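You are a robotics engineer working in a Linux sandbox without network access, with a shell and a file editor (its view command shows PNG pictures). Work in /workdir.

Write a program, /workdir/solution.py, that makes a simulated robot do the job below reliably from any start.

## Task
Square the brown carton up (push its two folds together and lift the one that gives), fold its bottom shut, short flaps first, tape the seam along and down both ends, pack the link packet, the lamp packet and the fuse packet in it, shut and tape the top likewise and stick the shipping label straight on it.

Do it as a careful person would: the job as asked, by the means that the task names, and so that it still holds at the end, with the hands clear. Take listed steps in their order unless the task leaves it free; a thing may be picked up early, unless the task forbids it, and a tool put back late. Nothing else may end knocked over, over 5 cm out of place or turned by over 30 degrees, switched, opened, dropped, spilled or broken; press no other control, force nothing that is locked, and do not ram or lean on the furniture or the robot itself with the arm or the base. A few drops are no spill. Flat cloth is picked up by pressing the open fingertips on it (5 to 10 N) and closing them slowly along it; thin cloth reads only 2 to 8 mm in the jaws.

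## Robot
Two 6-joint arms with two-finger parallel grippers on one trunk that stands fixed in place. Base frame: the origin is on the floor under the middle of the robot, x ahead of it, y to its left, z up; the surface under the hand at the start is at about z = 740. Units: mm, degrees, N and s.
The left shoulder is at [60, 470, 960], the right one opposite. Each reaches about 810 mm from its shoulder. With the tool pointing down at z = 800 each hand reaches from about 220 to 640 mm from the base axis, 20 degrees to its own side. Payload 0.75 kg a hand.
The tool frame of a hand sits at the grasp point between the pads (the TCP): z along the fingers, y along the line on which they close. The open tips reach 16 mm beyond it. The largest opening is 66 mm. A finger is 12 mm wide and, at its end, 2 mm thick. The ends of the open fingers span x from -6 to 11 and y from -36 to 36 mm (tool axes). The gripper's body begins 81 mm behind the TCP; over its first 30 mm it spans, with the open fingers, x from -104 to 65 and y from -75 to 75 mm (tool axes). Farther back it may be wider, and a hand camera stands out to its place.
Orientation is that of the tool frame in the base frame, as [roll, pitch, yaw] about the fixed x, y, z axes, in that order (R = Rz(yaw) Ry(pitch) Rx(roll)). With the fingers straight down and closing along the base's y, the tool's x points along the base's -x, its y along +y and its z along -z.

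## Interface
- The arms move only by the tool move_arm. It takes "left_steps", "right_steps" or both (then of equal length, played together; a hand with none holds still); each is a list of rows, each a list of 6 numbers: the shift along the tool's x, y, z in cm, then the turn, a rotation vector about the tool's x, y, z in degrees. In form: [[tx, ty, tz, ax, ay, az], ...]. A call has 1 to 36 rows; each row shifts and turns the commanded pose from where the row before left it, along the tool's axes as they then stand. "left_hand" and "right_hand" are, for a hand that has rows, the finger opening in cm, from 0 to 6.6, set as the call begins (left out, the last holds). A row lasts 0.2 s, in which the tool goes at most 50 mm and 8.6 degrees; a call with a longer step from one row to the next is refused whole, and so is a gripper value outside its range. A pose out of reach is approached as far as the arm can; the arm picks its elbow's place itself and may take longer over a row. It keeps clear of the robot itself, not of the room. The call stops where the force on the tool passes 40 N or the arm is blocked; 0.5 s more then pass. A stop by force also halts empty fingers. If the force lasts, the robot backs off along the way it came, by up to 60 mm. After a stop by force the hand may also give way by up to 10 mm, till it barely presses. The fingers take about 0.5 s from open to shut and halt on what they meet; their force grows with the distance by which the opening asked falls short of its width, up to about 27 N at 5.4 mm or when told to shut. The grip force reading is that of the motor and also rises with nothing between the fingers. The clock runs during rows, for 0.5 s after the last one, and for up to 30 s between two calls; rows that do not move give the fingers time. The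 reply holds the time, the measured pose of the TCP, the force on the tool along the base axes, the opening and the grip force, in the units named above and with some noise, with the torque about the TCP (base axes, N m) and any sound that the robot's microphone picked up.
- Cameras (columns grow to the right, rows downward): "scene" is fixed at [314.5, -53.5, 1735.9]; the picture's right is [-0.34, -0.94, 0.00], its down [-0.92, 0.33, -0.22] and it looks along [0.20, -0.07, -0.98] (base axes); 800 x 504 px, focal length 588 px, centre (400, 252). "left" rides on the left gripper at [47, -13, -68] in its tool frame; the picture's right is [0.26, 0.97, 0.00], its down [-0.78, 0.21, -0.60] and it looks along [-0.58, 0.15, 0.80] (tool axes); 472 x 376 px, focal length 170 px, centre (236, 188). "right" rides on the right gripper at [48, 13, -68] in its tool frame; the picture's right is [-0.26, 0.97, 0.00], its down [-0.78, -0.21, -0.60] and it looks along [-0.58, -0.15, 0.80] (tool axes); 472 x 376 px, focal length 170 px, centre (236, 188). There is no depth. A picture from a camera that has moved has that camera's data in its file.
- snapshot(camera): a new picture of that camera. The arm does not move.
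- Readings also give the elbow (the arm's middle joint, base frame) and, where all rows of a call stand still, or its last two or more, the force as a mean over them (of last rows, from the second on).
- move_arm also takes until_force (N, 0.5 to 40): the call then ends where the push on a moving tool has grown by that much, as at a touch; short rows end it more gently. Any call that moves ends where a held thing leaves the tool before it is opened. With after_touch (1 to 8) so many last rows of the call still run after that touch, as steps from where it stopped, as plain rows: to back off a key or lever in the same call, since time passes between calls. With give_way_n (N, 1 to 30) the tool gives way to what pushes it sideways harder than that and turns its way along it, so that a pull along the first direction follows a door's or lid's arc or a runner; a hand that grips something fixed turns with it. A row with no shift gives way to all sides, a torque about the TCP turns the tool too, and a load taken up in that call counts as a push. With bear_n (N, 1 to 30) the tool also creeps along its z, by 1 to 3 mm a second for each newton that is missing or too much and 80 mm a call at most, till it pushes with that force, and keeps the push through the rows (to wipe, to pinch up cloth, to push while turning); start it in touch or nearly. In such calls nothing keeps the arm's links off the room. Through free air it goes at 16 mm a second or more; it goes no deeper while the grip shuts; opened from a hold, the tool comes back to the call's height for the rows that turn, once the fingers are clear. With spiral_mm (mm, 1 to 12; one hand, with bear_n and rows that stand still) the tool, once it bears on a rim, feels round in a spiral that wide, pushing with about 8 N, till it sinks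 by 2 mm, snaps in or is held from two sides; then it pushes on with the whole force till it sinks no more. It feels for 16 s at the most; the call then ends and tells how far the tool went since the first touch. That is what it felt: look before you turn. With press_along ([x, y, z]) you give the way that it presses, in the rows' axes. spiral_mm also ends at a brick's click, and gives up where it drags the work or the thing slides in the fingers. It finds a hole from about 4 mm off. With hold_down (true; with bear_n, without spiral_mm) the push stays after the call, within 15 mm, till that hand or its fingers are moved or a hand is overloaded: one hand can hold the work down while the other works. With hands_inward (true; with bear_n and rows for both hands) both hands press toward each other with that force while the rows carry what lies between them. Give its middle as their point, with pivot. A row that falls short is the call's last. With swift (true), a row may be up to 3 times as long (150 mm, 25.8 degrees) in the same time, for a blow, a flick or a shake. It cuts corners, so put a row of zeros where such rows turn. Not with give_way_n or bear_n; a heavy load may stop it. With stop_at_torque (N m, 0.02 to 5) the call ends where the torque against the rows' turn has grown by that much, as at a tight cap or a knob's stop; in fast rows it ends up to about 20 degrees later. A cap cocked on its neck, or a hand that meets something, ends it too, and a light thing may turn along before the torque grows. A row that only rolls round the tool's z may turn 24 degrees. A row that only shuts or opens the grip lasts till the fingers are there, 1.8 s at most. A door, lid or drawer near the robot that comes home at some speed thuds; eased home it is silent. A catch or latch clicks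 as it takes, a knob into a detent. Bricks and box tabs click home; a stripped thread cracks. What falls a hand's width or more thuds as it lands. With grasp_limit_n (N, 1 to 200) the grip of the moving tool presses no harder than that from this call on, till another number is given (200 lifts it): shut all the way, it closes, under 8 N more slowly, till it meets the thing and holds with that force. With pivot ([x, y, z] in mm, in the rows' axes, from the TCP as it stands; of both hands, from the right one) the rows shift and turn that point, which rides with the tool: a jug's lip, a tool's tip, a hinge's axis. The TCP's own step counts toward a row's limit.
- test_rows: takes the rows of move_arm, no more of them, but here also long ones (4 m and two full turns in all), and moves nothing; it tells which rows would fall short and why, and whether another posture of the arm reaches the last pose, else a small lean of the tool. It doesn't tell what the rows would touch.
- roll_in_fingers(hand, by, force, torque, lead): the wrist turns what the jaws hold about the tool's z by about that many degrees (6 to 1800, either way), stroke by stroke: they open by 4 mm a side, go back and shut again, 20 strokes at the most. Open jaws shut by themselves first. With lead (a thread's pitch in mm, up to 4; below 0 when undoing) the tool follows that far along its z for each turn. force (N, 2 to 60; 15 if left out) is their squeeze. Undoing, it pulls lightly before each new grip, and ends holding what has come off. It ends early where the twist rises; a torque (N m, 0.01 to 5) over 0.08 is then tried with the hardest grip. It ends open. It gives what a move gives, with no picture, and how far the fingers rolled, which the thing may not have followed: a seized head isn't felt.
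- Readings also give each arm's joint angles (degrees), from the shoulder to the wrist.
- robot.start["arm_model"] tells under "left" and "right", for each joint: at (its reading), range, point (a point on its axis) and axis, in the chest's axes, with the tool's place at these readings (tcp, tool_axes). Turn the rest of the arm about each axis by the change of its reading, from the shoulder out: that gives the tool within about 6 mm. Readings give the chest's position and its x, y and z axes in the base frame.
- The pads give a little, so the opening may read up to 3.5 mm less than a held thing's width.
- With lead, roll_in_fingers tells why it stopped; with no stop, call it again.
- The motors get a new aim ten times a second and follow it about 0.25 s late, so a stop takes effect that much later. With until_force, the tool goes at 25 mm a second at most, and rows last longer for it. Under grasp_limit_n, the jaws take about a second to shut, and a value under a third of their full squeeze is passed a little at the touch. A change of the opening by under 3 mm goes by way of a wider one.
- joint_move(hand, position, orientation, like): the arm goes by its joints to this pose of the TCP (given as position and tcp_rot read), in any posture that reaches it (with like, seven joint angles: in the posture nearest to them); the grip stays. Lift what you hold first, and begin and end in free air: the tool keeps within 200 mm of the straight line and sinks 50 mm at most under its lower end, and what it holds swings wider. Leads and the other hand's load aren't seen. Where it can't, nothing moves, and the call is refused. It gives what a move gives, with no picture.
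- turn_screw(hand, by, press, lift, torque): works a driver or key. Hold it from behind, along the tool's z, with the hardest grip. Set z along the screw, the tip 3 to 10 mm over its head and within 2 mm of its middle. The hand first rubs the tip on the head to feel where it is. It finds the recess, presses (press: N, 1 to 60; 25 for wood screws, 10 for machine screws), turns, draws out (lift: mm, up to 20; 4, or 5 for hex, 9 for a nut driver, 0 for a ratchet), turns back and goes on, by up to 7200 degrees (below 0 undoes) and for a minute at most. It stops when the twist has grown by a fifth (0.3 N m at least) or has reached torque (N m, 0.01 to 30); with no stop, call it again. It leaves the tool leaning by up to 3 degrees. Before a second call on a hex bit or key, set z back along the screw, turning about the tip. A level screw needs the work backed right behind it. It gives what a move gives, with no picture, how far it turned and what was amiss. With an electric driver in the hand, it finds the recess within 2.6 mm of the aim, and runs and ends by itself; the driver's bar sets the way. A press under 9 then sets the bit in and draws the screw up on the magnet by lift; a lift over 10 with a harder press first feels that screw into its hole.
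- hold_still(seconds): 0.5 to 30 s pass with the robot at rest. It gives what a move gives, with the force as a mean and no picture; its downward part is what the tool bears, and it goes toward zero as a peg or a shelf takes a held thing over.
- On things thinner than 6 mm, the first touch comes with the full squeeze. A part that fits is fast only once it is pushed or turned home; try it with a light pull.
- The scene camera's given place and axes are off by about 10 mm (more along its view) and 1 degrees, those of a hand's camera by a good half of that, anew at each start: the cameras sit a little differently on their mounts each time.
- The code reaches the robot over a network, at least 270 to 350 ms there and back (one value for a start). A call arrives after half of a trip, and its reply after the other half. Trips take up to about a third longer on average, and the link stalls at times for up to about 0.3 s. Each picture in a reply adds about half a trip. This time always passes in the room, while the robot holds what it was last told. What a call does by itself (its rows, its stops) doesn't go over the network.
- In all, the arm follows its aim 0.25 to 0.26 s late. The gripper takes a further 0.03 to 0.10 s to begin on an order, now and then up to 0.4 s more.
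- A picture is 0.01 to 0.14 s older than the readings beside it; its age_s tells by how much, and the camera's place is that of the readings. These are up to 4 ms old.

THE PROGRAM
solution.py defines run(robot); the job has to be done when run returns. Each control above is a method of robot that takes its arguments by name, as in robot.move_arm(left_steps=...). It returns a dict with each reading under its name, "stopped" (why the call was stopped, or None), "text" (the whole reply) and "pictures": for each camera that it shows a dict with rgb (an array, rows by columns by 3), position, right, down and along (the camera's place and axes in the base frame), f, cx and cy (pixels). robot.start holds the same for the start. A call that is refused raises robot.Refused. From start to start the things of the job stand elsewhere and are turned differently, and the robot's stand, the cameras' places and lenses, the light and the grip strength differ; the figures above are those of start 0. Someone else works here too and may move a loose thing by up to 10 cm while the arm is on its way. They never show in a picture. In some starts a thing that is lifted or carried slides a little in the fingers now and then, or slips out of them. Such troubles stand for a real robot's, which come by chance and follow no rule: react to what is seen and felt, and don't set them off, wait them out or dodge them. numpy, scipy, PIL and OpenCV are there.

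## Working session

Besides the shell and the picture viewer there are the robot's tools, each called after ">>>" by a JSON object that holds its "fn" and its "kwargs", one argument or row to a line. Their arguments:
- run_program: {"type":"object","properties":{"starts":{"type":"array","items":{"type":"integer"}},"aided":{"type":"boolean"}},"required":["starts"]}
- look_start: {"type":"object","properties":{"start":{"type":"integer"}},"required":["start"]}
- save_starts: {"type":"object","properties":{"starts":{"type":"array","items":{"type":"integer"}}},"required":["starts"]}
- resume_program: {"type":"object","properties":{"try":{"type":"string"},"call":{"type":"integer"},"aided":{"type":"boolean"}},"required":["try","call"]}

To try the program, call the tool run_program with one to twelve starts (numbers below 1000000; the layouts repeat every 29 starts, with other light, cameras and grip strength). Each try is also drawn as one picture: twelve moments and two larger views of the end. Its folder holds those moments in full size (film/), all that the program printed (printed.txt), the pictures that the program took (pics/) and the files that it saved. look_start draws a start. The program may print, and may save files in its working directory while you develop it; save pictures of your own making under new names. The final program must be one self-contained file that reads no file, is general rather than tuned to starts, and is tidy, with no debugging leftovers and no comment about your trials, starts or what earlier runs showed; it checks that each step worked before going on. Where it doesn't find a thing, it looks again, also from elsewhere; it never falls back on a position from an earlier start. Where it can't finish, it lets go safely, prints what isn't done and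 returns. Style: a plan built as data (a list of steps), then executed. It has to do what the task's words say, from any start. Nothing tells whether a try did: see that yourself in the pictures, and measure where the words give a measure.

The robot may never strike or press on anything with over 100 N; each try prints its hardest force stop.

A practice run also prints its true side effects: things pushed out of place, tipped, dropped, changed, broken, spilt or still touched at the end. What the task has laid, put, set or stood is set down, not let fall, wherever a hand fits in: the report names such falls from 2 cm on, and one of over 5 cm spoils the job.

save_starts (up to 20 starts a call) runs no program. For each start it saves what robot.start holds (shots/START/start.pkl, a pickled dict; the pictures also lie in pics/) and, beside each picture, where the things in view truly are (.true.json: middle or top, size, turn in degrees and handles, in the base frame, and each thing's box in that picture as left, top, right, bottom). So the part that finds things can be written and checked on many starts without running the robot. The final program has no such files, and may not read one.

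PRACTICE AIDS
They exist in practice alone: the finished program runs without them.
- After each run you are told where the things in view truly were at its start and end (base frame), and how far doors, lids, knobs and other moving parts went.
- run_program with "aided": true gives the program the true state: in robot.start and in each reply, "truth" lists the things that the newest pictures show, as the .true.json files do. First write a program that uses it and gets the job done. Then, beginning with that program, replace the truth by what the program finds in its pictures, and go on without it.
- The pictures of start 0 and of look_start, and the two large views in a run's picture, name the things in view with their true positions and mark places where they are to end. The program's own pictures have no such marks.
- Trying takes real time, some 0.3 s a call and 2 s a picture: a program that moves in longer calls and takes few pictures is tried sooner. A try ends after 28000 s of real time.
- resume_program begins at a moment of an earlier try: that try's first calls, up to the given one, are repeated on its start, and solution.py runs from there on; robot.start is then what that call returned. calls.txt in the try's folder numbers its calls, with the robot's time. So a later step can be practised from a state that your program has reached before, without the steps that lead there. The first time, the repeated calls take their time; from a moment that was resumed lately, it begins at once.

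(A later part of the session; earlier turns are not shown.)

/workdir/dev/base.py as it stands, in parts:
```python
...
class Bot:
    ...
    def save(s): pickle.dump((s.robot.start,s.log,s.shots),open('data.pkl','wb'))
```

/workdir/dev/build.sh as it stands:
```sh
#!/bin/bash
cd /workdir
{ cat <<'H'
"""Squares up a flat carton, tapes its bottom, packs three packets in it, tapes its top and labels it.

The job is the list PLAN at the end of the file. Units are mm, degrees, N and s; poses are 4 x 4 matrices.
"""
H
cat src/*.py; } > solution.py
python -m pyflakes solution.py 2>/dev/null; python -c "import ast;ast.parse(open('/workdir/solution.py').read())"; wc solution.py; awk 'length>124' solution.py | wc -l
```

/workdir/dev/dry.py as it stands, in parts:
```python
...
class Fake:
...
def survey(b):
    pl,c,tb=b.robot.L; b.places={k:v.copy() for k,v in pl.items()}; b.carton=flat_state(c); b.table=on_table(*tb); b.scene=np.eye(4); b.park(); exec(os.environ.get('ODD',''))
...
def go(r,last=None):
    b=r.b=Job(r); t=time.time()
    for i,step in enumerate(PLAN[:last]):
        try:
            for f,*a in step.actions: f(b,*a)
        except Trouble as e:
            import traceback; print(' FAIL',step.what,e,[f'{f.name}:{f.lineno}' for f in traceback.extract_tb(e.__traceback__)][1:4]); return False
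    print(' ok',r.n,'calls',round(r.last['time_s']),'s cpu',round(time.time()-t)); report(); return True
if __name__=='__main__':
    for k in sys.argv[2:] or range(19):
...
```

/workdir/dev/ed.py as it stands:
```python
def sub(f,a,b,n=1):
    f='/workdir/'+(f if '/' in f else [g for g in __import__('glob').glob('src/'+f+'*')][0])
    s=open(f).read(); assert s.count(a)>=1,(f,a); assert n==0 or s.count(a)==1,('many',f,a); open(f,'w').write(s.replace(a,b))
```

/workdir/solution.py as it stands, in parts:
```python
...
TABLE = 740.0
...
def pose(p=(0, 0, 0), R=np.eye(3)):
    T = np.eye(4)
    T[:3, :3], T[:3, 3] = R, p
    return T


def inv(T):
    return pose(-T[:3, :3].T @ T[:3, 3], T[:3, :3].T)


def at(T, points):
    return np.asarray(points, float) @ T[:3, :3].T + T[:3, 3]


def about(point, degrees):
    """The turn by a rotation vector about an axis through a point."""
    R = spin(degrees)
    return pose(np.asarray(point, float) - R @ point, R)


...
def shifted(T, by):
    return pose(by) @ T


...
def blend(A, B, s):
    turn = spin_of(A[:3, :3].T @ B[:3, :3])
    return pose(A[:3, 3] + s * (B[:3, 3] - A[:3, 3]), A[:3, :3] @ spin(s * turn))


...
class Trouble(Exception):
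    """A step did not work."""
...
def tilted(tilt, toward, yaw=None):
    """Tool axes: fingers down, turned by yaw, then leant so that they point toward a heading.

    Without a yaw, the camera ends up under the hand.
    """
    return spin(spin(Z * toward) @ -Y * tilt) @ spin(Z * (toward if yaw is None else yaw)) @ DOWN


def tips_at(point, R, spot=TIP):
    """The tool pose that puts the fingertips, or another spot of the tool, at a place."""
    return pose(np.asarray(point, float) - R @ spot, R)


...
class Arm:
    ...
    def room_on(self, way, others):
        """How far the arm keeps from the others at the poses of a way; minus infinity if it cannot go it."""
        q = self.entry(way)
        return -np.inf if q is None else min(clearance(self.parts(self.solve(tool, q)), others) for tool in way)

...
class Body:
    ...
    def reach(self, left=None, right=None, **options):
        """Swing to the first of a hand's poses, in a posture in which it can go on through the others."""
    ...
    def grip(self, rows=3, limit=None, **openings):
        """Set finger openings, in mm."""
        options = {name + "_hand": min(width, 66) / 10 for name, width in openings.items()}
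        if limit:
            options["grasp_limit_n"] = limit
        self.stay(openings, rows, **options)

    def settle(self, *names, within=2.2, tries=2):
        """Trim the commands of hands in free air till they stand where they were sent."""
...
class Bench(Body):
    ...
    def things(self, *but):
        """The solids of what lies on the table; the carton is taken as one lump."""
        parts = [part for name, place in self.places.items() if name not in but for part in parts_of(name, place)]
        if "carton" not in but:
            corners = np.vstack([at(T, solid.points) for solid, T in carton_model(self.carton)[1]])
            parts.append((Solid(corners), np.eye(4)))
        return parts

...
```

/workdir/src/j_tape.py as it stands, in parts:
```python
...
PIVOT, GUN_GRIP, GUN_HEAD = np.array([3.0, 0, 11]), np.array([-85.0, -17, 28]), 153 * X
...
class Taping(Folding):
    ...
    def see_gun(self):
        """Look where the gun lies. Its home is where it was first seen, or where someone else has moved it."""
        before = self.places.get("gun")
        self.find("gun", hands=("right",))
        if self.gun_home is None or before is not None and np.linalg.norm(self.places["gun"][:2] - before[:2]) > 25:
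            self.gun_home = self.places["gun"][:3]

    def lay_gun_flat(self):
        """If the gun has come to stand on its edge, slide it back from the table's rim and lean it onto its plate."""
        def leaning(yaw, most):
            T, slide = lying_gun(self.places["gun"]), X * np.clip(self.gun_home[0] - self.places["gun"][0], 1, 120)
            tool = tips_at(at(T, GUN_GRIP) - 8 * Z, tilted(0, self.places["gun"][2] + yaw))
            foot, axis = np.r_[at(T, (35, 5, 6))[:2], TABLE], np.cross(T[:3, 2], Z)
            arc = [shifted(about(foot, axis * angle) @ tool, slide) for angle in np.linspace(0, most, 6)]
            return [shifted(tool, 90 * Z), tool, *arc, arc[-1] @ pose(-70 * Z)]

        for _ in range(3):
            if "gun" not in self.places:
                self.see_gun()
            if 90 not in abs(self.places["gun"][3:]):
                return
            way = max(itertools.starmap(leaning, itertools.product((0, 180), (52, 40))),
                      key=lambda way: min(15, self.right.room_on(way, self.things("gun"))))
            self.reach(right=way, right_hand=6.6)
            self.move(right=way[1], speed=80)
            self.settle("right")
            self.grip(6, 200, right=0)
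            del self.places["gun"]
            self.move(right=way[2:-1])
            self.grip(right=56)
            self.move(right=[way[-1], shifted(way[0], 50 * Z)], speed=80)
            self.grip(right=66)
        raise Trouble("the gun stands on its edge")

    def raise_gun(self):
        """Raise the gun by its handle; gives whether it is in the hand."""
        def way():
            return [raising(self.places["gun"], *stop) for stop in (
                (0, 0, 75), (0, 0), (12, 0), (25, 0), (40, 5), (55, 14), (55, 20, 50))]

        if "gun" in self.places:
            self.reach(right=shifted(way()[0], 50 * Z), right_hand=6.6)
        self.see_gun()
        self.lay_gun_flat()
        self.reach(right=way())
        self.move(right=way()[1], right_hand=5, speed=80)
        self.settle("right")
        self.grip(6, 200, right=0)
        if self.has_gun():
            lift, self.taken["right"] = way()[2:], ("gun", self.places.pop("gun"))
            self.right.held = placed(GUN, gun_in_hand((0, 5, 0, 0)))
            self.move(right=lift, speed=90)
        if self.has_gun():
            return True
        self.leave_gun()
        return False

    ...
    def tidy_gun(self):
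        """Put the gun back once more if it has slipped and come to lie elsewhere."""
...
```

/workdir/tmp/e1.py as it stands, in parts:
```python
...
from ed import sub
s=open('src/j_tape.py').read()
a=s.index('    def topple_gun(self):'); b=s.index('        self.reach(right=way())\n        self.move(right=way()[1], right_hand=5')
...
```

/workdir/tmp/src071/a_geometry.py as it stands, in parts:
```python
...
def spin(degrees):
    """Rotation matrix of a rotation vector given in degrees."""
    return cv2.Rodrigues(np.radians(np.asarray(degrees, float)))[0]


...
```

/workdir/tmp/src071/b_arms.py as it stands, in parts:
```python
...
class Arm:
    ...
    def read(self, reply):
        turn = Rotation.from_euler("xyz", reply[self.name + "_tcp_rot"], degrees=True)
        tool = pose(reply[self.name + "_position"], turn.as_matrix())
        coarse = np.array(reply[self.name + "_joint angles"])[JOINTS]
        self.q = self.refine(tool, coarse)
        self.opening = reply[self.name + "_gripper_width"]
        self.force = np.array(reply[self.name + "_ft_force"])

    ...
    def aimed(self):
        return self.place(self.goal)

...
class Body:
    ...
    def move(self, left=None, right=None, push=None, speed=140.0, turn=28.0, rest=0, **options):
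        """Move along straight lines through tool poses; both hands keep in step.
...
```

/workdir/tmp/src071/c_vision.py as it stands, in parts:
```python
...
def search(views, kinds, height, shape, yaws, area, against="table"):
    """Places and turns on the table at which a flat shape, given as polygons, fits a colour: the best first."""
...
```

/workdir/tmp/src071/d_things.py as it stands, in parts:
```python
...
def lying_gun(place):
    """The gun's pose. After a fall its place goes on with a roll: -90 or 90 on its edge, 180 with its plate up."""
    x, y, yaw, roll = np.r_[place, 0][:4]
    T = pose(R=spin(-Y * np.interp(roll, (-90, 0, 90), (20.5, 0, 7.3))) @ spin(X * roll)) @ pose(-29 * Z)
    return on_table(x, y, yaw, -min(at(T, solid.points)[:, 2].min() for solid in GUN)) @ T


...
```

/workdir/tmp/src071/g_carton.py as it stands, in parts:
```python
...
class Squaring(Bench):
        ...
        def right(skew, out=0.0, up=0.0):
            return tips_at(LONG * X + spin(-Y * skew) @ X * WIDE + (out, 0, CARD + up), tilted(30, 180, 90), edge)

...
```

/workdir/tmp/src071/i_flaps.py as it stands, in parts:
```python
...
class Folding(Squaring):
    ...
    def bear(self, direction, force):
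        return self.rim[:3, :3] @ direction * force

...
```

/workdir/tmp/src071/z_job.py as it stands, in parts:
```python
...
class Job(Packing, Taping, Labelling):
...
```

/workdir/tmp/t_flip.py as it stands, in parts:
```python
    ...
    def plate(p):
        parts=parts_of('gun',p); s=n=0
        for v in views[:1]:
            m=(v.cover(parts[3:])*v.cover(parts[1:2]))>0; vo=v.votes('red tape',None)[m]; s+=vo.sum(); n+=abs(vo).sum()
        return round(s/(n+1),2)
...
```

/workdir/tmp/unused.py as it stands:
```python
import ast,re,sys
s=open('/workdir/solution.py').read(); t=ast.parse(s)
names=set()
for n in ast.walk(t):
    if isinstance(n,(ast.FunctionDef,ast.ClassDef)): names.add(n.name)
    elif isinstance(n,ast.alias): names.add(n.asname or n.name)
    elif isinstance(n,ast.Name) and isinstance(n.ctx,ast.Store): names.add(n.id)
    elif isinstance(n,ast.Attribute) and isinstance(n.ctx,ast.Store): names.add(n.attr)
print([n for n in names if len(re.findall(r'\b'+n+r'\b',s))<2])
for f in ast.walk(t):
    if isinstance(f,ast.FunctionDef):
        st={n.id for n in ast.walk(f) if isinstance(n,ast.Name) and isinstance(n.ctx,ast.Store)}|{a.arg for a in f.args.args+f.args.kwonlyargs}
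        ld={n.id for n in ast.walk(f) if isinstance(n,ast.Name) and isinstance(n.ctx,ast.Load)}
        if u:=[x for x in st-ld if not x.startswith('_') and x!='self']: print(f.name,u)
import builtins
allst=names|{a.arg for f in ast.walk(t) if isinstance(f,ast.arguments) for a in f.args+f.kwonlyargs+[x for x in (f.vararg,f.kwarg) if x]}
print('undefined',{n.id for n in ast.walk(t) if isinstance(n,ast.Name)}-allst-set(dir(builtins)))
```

```bash
cd /workdir; grep -E "^\[(24[4-9]|25[0-9]|26[0-6])\]" runs/069_start179/trace.txt | cut -c1-200; python - <<'E'
import glob,re
import numpy as np
for f in sorted(glob.glob('runs/06[6-9]_*/trace.txt')):
    L=open(f).read().split('\n')
    # calls along the seam: first roll after a hold_flaps and a gap of one call (the gauge picture)
    out=[]
    for i in range(1,len(L)-4):
        if ' roll:' in L[i] and 'hold_flaps' in L[i-1] and ' roll:' in L[i+1]:
            out.append(' '.join(re.search(r' r \[.*?\] (e\[.*?\] F\[.*?\] w[\d.]+)',l)[1] for l in L[i:i+2]))
    print(f[5:17],' | '.join(out[:1]))
E
python - <<'E'
from PIL import Image
import glob
ims=[Image.open(f'/workdir/runs/{r}/pics/{n}.png').convert('RGB') for r,n in (('072_start251','279_scene'),('072_start247','329_scene'),('072_start247','331_right'),('072_start251','280_right'))]
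a=ims[0].crop((380,200,760,400)).resize((950,500),Image.LANCZOS); b=ims[1].crop((270,230,650,430)).resize((950,500),Image.LANCZOS)
im=Image.new('RGB',(1900,1100)); im.paste(a,(0,0)); im.paste(b,(950,0)); im.paste(ims[3].crop((0,0,472,150)).resize((944,300),Image.LANCZOS),(0,500)); im.paste(ims[2].resize((750,600)),(950,500))
im=im.point(lambda v:255*(v/255)**.7); im.save('/workdir/tmp/z.png')
E
```

```text
[244] roll:203 l [ 377 -153  911] e[-2  1 -1] F[ 1 -1 23] w0 r [372 -54 849] e[-1 -4 -4] F[ -8 -10 -10] w22 
[245] settle:463 r [374 -51 845] e[ 1 -1 -8] F[ 3  5 -2] w22 
[246] settle:463 r [372 -46 866] e[-1  3 14] F[-4 -4 -7] w22 
[247] roll:203 l [ 377 -153  911] e[-2  1 -1] F[  0 -16  22] w0 r [371 -92 849] e[ 0  3 -0] F[ 8 19 -2] w23 
[248] roll:203 l [ 378 -153  911] e[-2  1 -1] F[ -1 -11  23] w0 r [ 369 -116  913] e[-1 -0 -1] F[6 7 9] w22 rip, rip, rip, rip
[249] hold_aside:223 l [ 378 -153  911] e[-2  1 -1] F[-2 10  4] w0 
[250] hold_aside:224 l [ 316 -150  914] e[ -3   0 -14] F[ 1 -6 -4] w0 
[253] hold_aside:227 l [ 315 -149  912] e[ -4   1 -16] F[  3 -16  -2] w0 
[254] settle:463 l [ 319 -151  925] e[ 0 -2 -3] F[ 0 -3 -4] w0 
[255] settle:463 l [ 320 -148  928] e[ 1  2 -0] F[  4 -17  -2] w0 
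[256] hold_flaps:58 l [ 319 -147  910] e[ 0  2 -1] F[ 2 -5  4] w0 
[257] hold_flaps:63 l [ 318 -147  909] e[-0  0 -0] F[ 0  6 13] w0 
[258] make_up:469 l [ 318 -147  909] e[-0  1 -0] F[ 1 -7 20] w0 
[262] roll:203 l [ 317 -146  909] e[-2  1 -1] F[ 3 -7 15] w0 r [ 365 -311  904] e[12 -7  7] F[-4  4  2] w0 
[263] roll:203 l [ 316 -146  909] e[-3  1 -0] F[ 3 -2 16] w0 r [ 360 -282  913] e[ 6  5 10] F[ 6 -5 -4] w0 
[264] roll:203 l [ 316 -146  909] e[-3  1 -0] F[ 2 -1 14] w0 r [ 358 -276  876] e[ 8  5 10] F[-2  1  2] w0 
[265] roll:203 l [ 316 -146  909] e[-3  1 -0] F[ 2 -4 15] w0 r [ 354 -382  973] e[ 6 -1 13] F[-4  2 -5] w0 
[266] withdraw:473 l [ 318 -146  912] e[-1  1  2] F[ 2 -9  0] w0 
066_start153 
066_start154 
066_start155 
066_start156 
066_start157 
066_start164 
066_start165 
066_start166 
066_start167 
066_start168 
066_start169 
066_start170 
067_start171 
067_start172 
067_start173 
067_start174 
067_start175 
067_start176 
067_start177 
067_start178 
067_start179 
067_start180 
067_start181 
067_start185 
068_start182 
068_start183 
068_start184 
068_start186 
068_start187 
068_start188 
068_start189 
068_start190 
068_start191 
068_start192 
068_start206 
068_start208 
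069_start177 
069_start179 
069_start192 
069_start193 
069_start194 
069_start195 
069_start196 
069_start197 
069_start198 
069_start201 
069_start202 
069_start206 
```

View /workdir/tmp/z.png

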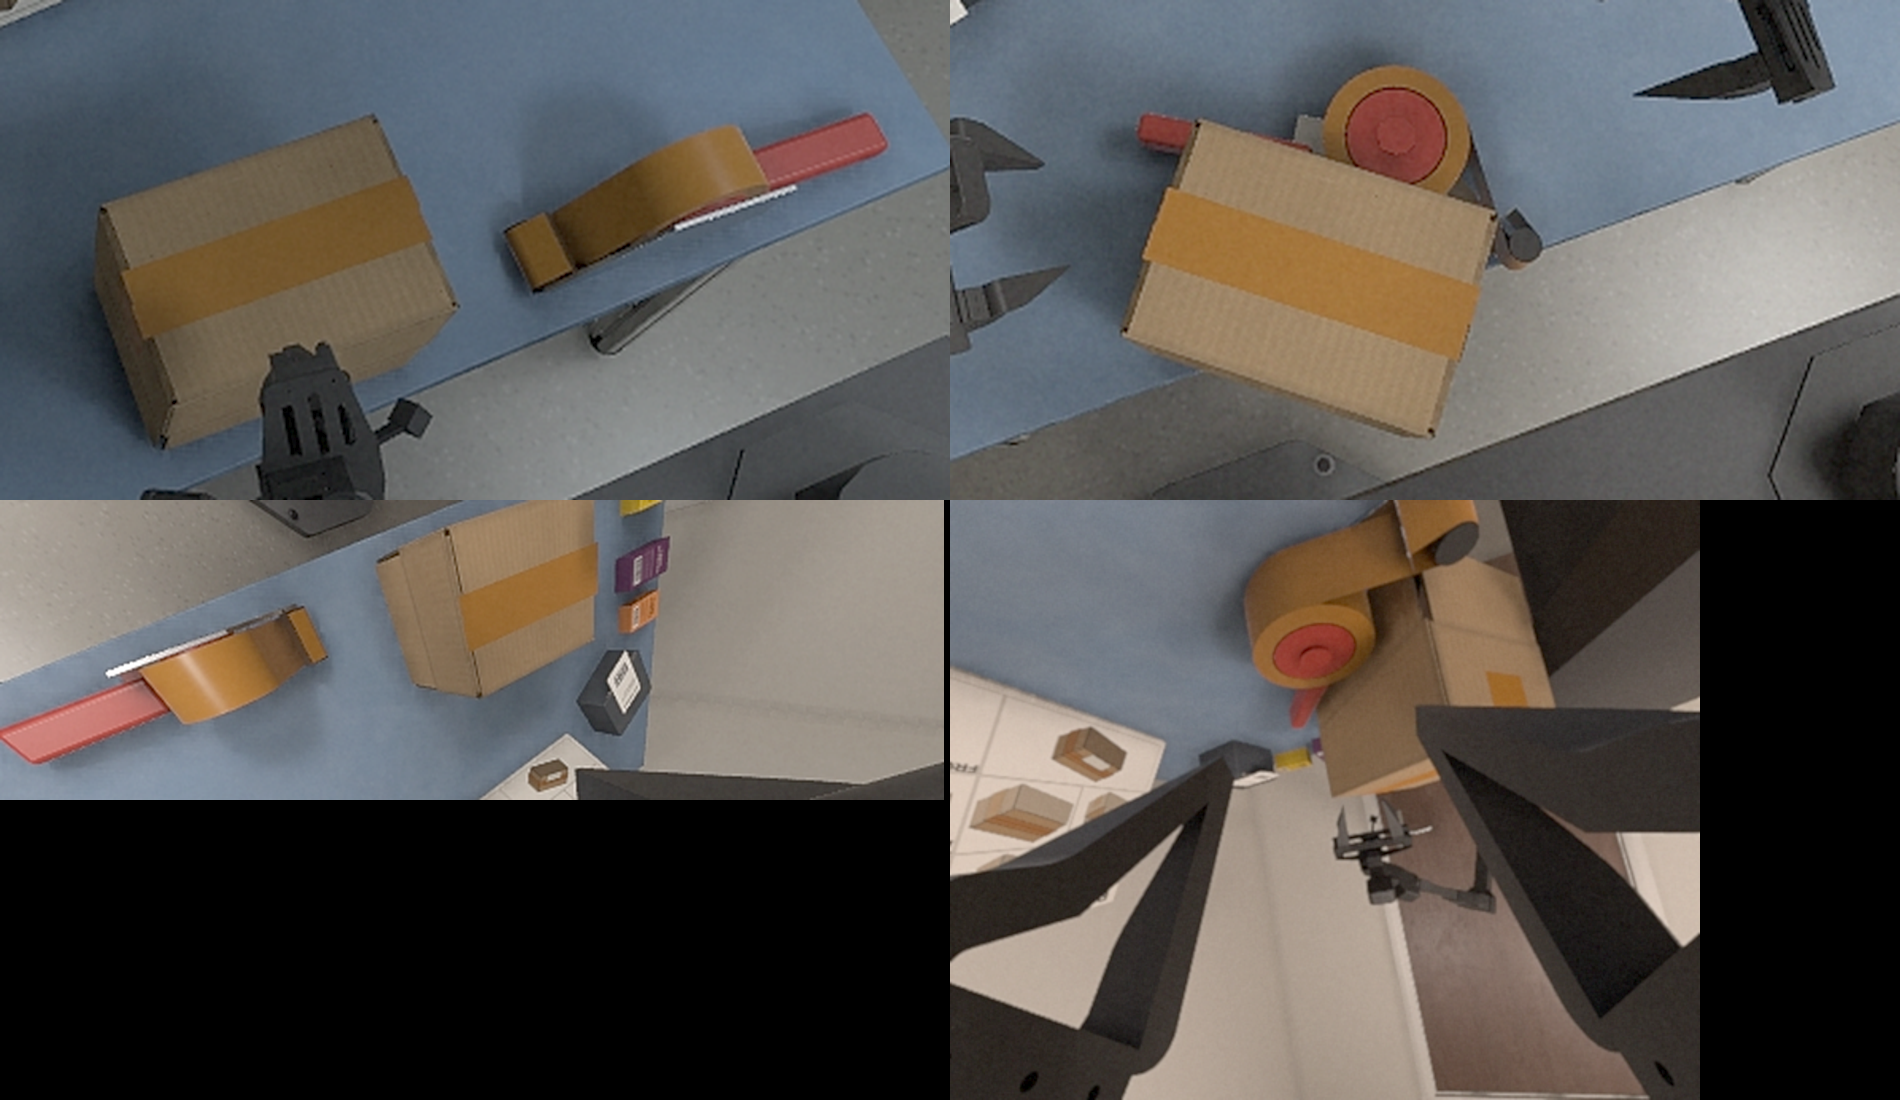

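```bash
cd /workdir; python - <<'E'
import sys
sys.path.insert(0,'dev')
from ed import sub
sub('i','''        self.move(**ways, speed=50, rest=2, push={
            name: [self.bear(spin(-Y * side * a) @ X, -side * np.interp(a, (0, 20, 50, 90), (0, 9, 9, 6))) for a in angles]
''','''        forces = np.interp(angles, (0, 20, 50, 90), (0, 9, 9, 6))
        self.move(**ways, speed=50, rest=2, push={
            name: [self.bear(spin(-Y * side * a) @ X, -side * force) for a, force in zip(angles, forces)]
''')
E
dev/build.sh; python tmp/unused.py
cat > tmp/edge.py <<'E'
import sys
sys.argv=['x']
src=open('/workdir/dev/dry.py').read().split("if __name__")[0]
exec(src)
import traceback
for k,place in ((19,(345,-440,88,90)),(19,(345,-440,88,-90)),(5,(370,-430,95,90)),(5,(370,-430,95,-90)),(19,None)):
    r=Fake(k); b=r.b=Job(r); survey(b)
    b.carton[:3]=(391,-175,-90)
    b.gun_home=b.places['gun'][:3].copy()
    b.places['gun']=np.array(place if place else np.r_[b.gun_home,90],float)
    T=lying_gun(b.places['gun']); p0=b.places['gun'].copy()
    log=[]
    def see(b=b):
        if 'gun' not in b.places:
            s=np.clip(b.gun_home[0]-p0[0],1,120)
            b.places['gun']=np.r_[p0[:2]+(s,0)-55*T[:2,2],p0[2]] if not log else b.gun_home.copy(); log.append(b.places['gun'])
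    b.see_gun=see
    try:
        b.lay_gun_flat(); print(k,place,'plate side',-T[:2,2].round(),'laid',log,'hand',b.right.aimed[:3,3],r.n,end=' ')
        b.tidy_gun(); print('tidied',r.n)
    except Exception as e: print('FAIL',repr(e),[f'{f.name}:{f.lineno}' for f in traceback.extract_tb(e.__traceback__)])
E
timeout 100 python tmp/edge.py; for d in runs/072_*; do echo $d $(stat -c %y $d/pics/000_scene.png | cut -c12-19) $(stat -c %y $d/film.png | cut -c12-19); done
```

```text
  2482  15105 123562 solution.py
0
[]
undefined {'error'}

   right [(301, [0, 48, -97]), (285, [0, 29, -97]), (404, [0, 42, -95]), (363, [2, 27, -97]), (322, [11, 11, -107]), (284, [154, 8, 111]), (251, [169, 27, 94]), (226, [171, 48, 91]), (164, [167, 45, 92])]
FAIL Trouble('the right hand cannot reach all that it has to') ['<module>:19', 'lay_gun_flat:103', 'reach:3', 'reach:376']

   right [(309, [0, 51, -98]), (289, [0, 32, -98]), (407, [0, 45, -95]), (451, [-1, 61, -94]), (494, [-2, 77, -94]), (535, [-2, 93, -93]), (573, [-3, 110, -94]), (608,), (661,)]
FAIL Trouble('the right hand cannot reach all that it has to') ['<module>:19', 'lay_gun_flat:103', 'reach:3', 'reach:376']

   right [(332, [0, 49, -102]), (318, [0, 32, -102]), (395, [0, 41, -100]), (354, [5, 26, -106]), (314, [25, 11, -127]), (277, [133, 10, 124]), (245, [156, 28, 99]), (222, [159, 49, 92]), (163, [151, 46, 94])]
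FAIL Trouble('the right hand cannot reach all that it has to') ['<module>:19', 'lay_gun_flat:103', 'reach:3', 'reach:376']

   right [(340, [0, 53, -102]), (321, [0, 35, -102]), (398, [0, 44, -101]), (442, [-2, 60, -99]), (484, [-3, 75, -97]), (525, [-4, 91, -97]), (563, [-5, 107, -97]), (598,), (650,)]
FAIL Trouble('the right hand cannot reach all that it has to') ['<module>:19', 'lay_gun_flat:103', 'reach:3', 'reach:376']
19 None plate side [-0.  1.] laid [array([ 537.1, -465.1,    7.7])] hand [ 466.9 -529.   907.5] 10 tidied 21
runs/072_start243 00:00:00 00:00:00
runs/072_start244 00:00:00 00:00:00
runs/072_start245 00:00:00 00:00:00
runs/072_start246 00:00:00 00:00:00
runs/072_start247 00:00:00 00:00:00
runs/072_start248 00:00:00 00:00:00
runs/072_start249 00:00:00 00:00:00
runs/072_start250 00:00:00 00:00:00
runs/072_start251 00:00:00 00:00:00
runs/072_start252 00:00:00 00:00:00
runs/072_start253 00:00:00 00:00:00
runs/072_start260 00:00:00 00:00:00
```

```bash
cd /workdir; timeout 90 python dev/dry.py 20 22 | tail -4 | cut -c1-300
```

```text
22 [241 326]   lamp l 0 [544, 240, 1]   fuse l 0 [304, 237, 1]
  from [ 80.3  57.5  22.2 141.5 -80.7 -18. ] [] 607
 ok 287 calls 733 s cpu 8
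```

```bash
cd /workdir; python - <<'E'
import sys,re
s=open('src/j_tape.py').read()
a=s.index('    def lay_gun_flat'); b=s.index('    def raise_gun')
new='''    def lay_gun_flat(self):
        """If the gun has come to stand on its edge, draw it home by the handle and lean it over onto its plate."""
        def leaning(goal, yaw, most):
            place = self.places["gun"]
            here, there = lying_gun(place), lying_gun(np.r_[goal[:3], place[3]])
            tool = tips_at(at(here, GUN_GRIP) - 8 * Z, tilted(0, place[2] + yaw))
            foot, axis = np.r_[at(there, (35, 5, 6))[:2], TABLE], np.cross(there[:3, 2], Z)
            arc = [about(foot, axis * angle) @ there @ inv(here) @ tool for angle in np.linspace(0, most, 6)]
            return [shifted(tool, 90 * Z), tool, blend(tool, arc[0], 0.5), *arc, arc[-1] @ pose(-70 * Z)]

        for _ in range(3):
            if "gun" not in self.places:
                self.see_gun()
            if 90 not in abs(self.places["gun"][3:]):
                return
            choices = itertools.product((self.gun_home, self.places["gun"]), (0, 180), (52, 40))
            way = max(itertools.starmap(leaning, choices),
                      key=lambda way: min(15, self.right.room_on(way, self.things("gun"))))
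            self.reach(right=way, right_hand=6.6)
            self.move(right=way[1], speed=80)
            self.settle("right")
            self.grip(6, 200, right=0)
            del self.places["gun"]
            self.move(right=way[2:4], speed=60)
            self.move(right=way[4:-1])
            self.grip(right=56)
            self.move(right=[way[-1], shifted(way[3], 140 * Z)], speed=80)
            self.grip(right=66)
        raise Trouble("the gun stands on its edge")

'''
open('src/j_tape.py','w').write(s[:a]+new+s[b:])
t=open('tmp/edge.py').read()
t=t.replace("np.r_[p0[:2]+(s,0)-55*T[:2,2],p0[2]]","b.gun_home+(0,55*np.sign(p0[3]),0)")
open('tmp/edge.py','w').write(t)
E
dev/build.sh; python tmp/unused.py; awk 'length>122{print FILENAME":"FNR}' solution.py; timeout 100 python tmp/edge.py;  python -c "import solution; print(len(solution.PLAN))"; grep -n "open(\|pickle\|truth\|imwrite" solution.py; diff solution.py tmp/solution_072.py | grep -c '^[<>]'
```

```text
  2485  15117 123713 solution.py
0
[]
undefined {'error'}
19 (345, -440, 88, 90) plate side [-1.  0.] laid [array([ 543.5, -464.6,    7.7])] hand [ 466.9 -529.   907.5] 11 tidied 22
19 (345, -440, 88, -90) plate side [ 1. -0.] laid [array([ 543.5, -574.6,    7.7])] hand [ 463.8 -531.4  923.3] 11 tidied 22
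5 (370, -430, 95, 90) plate side [-1. -0.] laid [array([ 447.3, -510.2,   14. ])] hand [ 372.2 -582.9  907.5] 11 tidied 22
5 (370, -430, 95, -90) plate side [1. 0.] laid [array([ 447.3, -620.2,   14. ])] hand [ 369.4 -585.7  923.3] 11 tidied 22
19 None plate side [-0.  1.] laid [array([ 543.5, -464.6,    7.7])] hand [ 466.9 -529.   907.5] 11 tidied 22
13
1465:    def slide_open(self, place):
1514:                self.slide_open(place)
26
```

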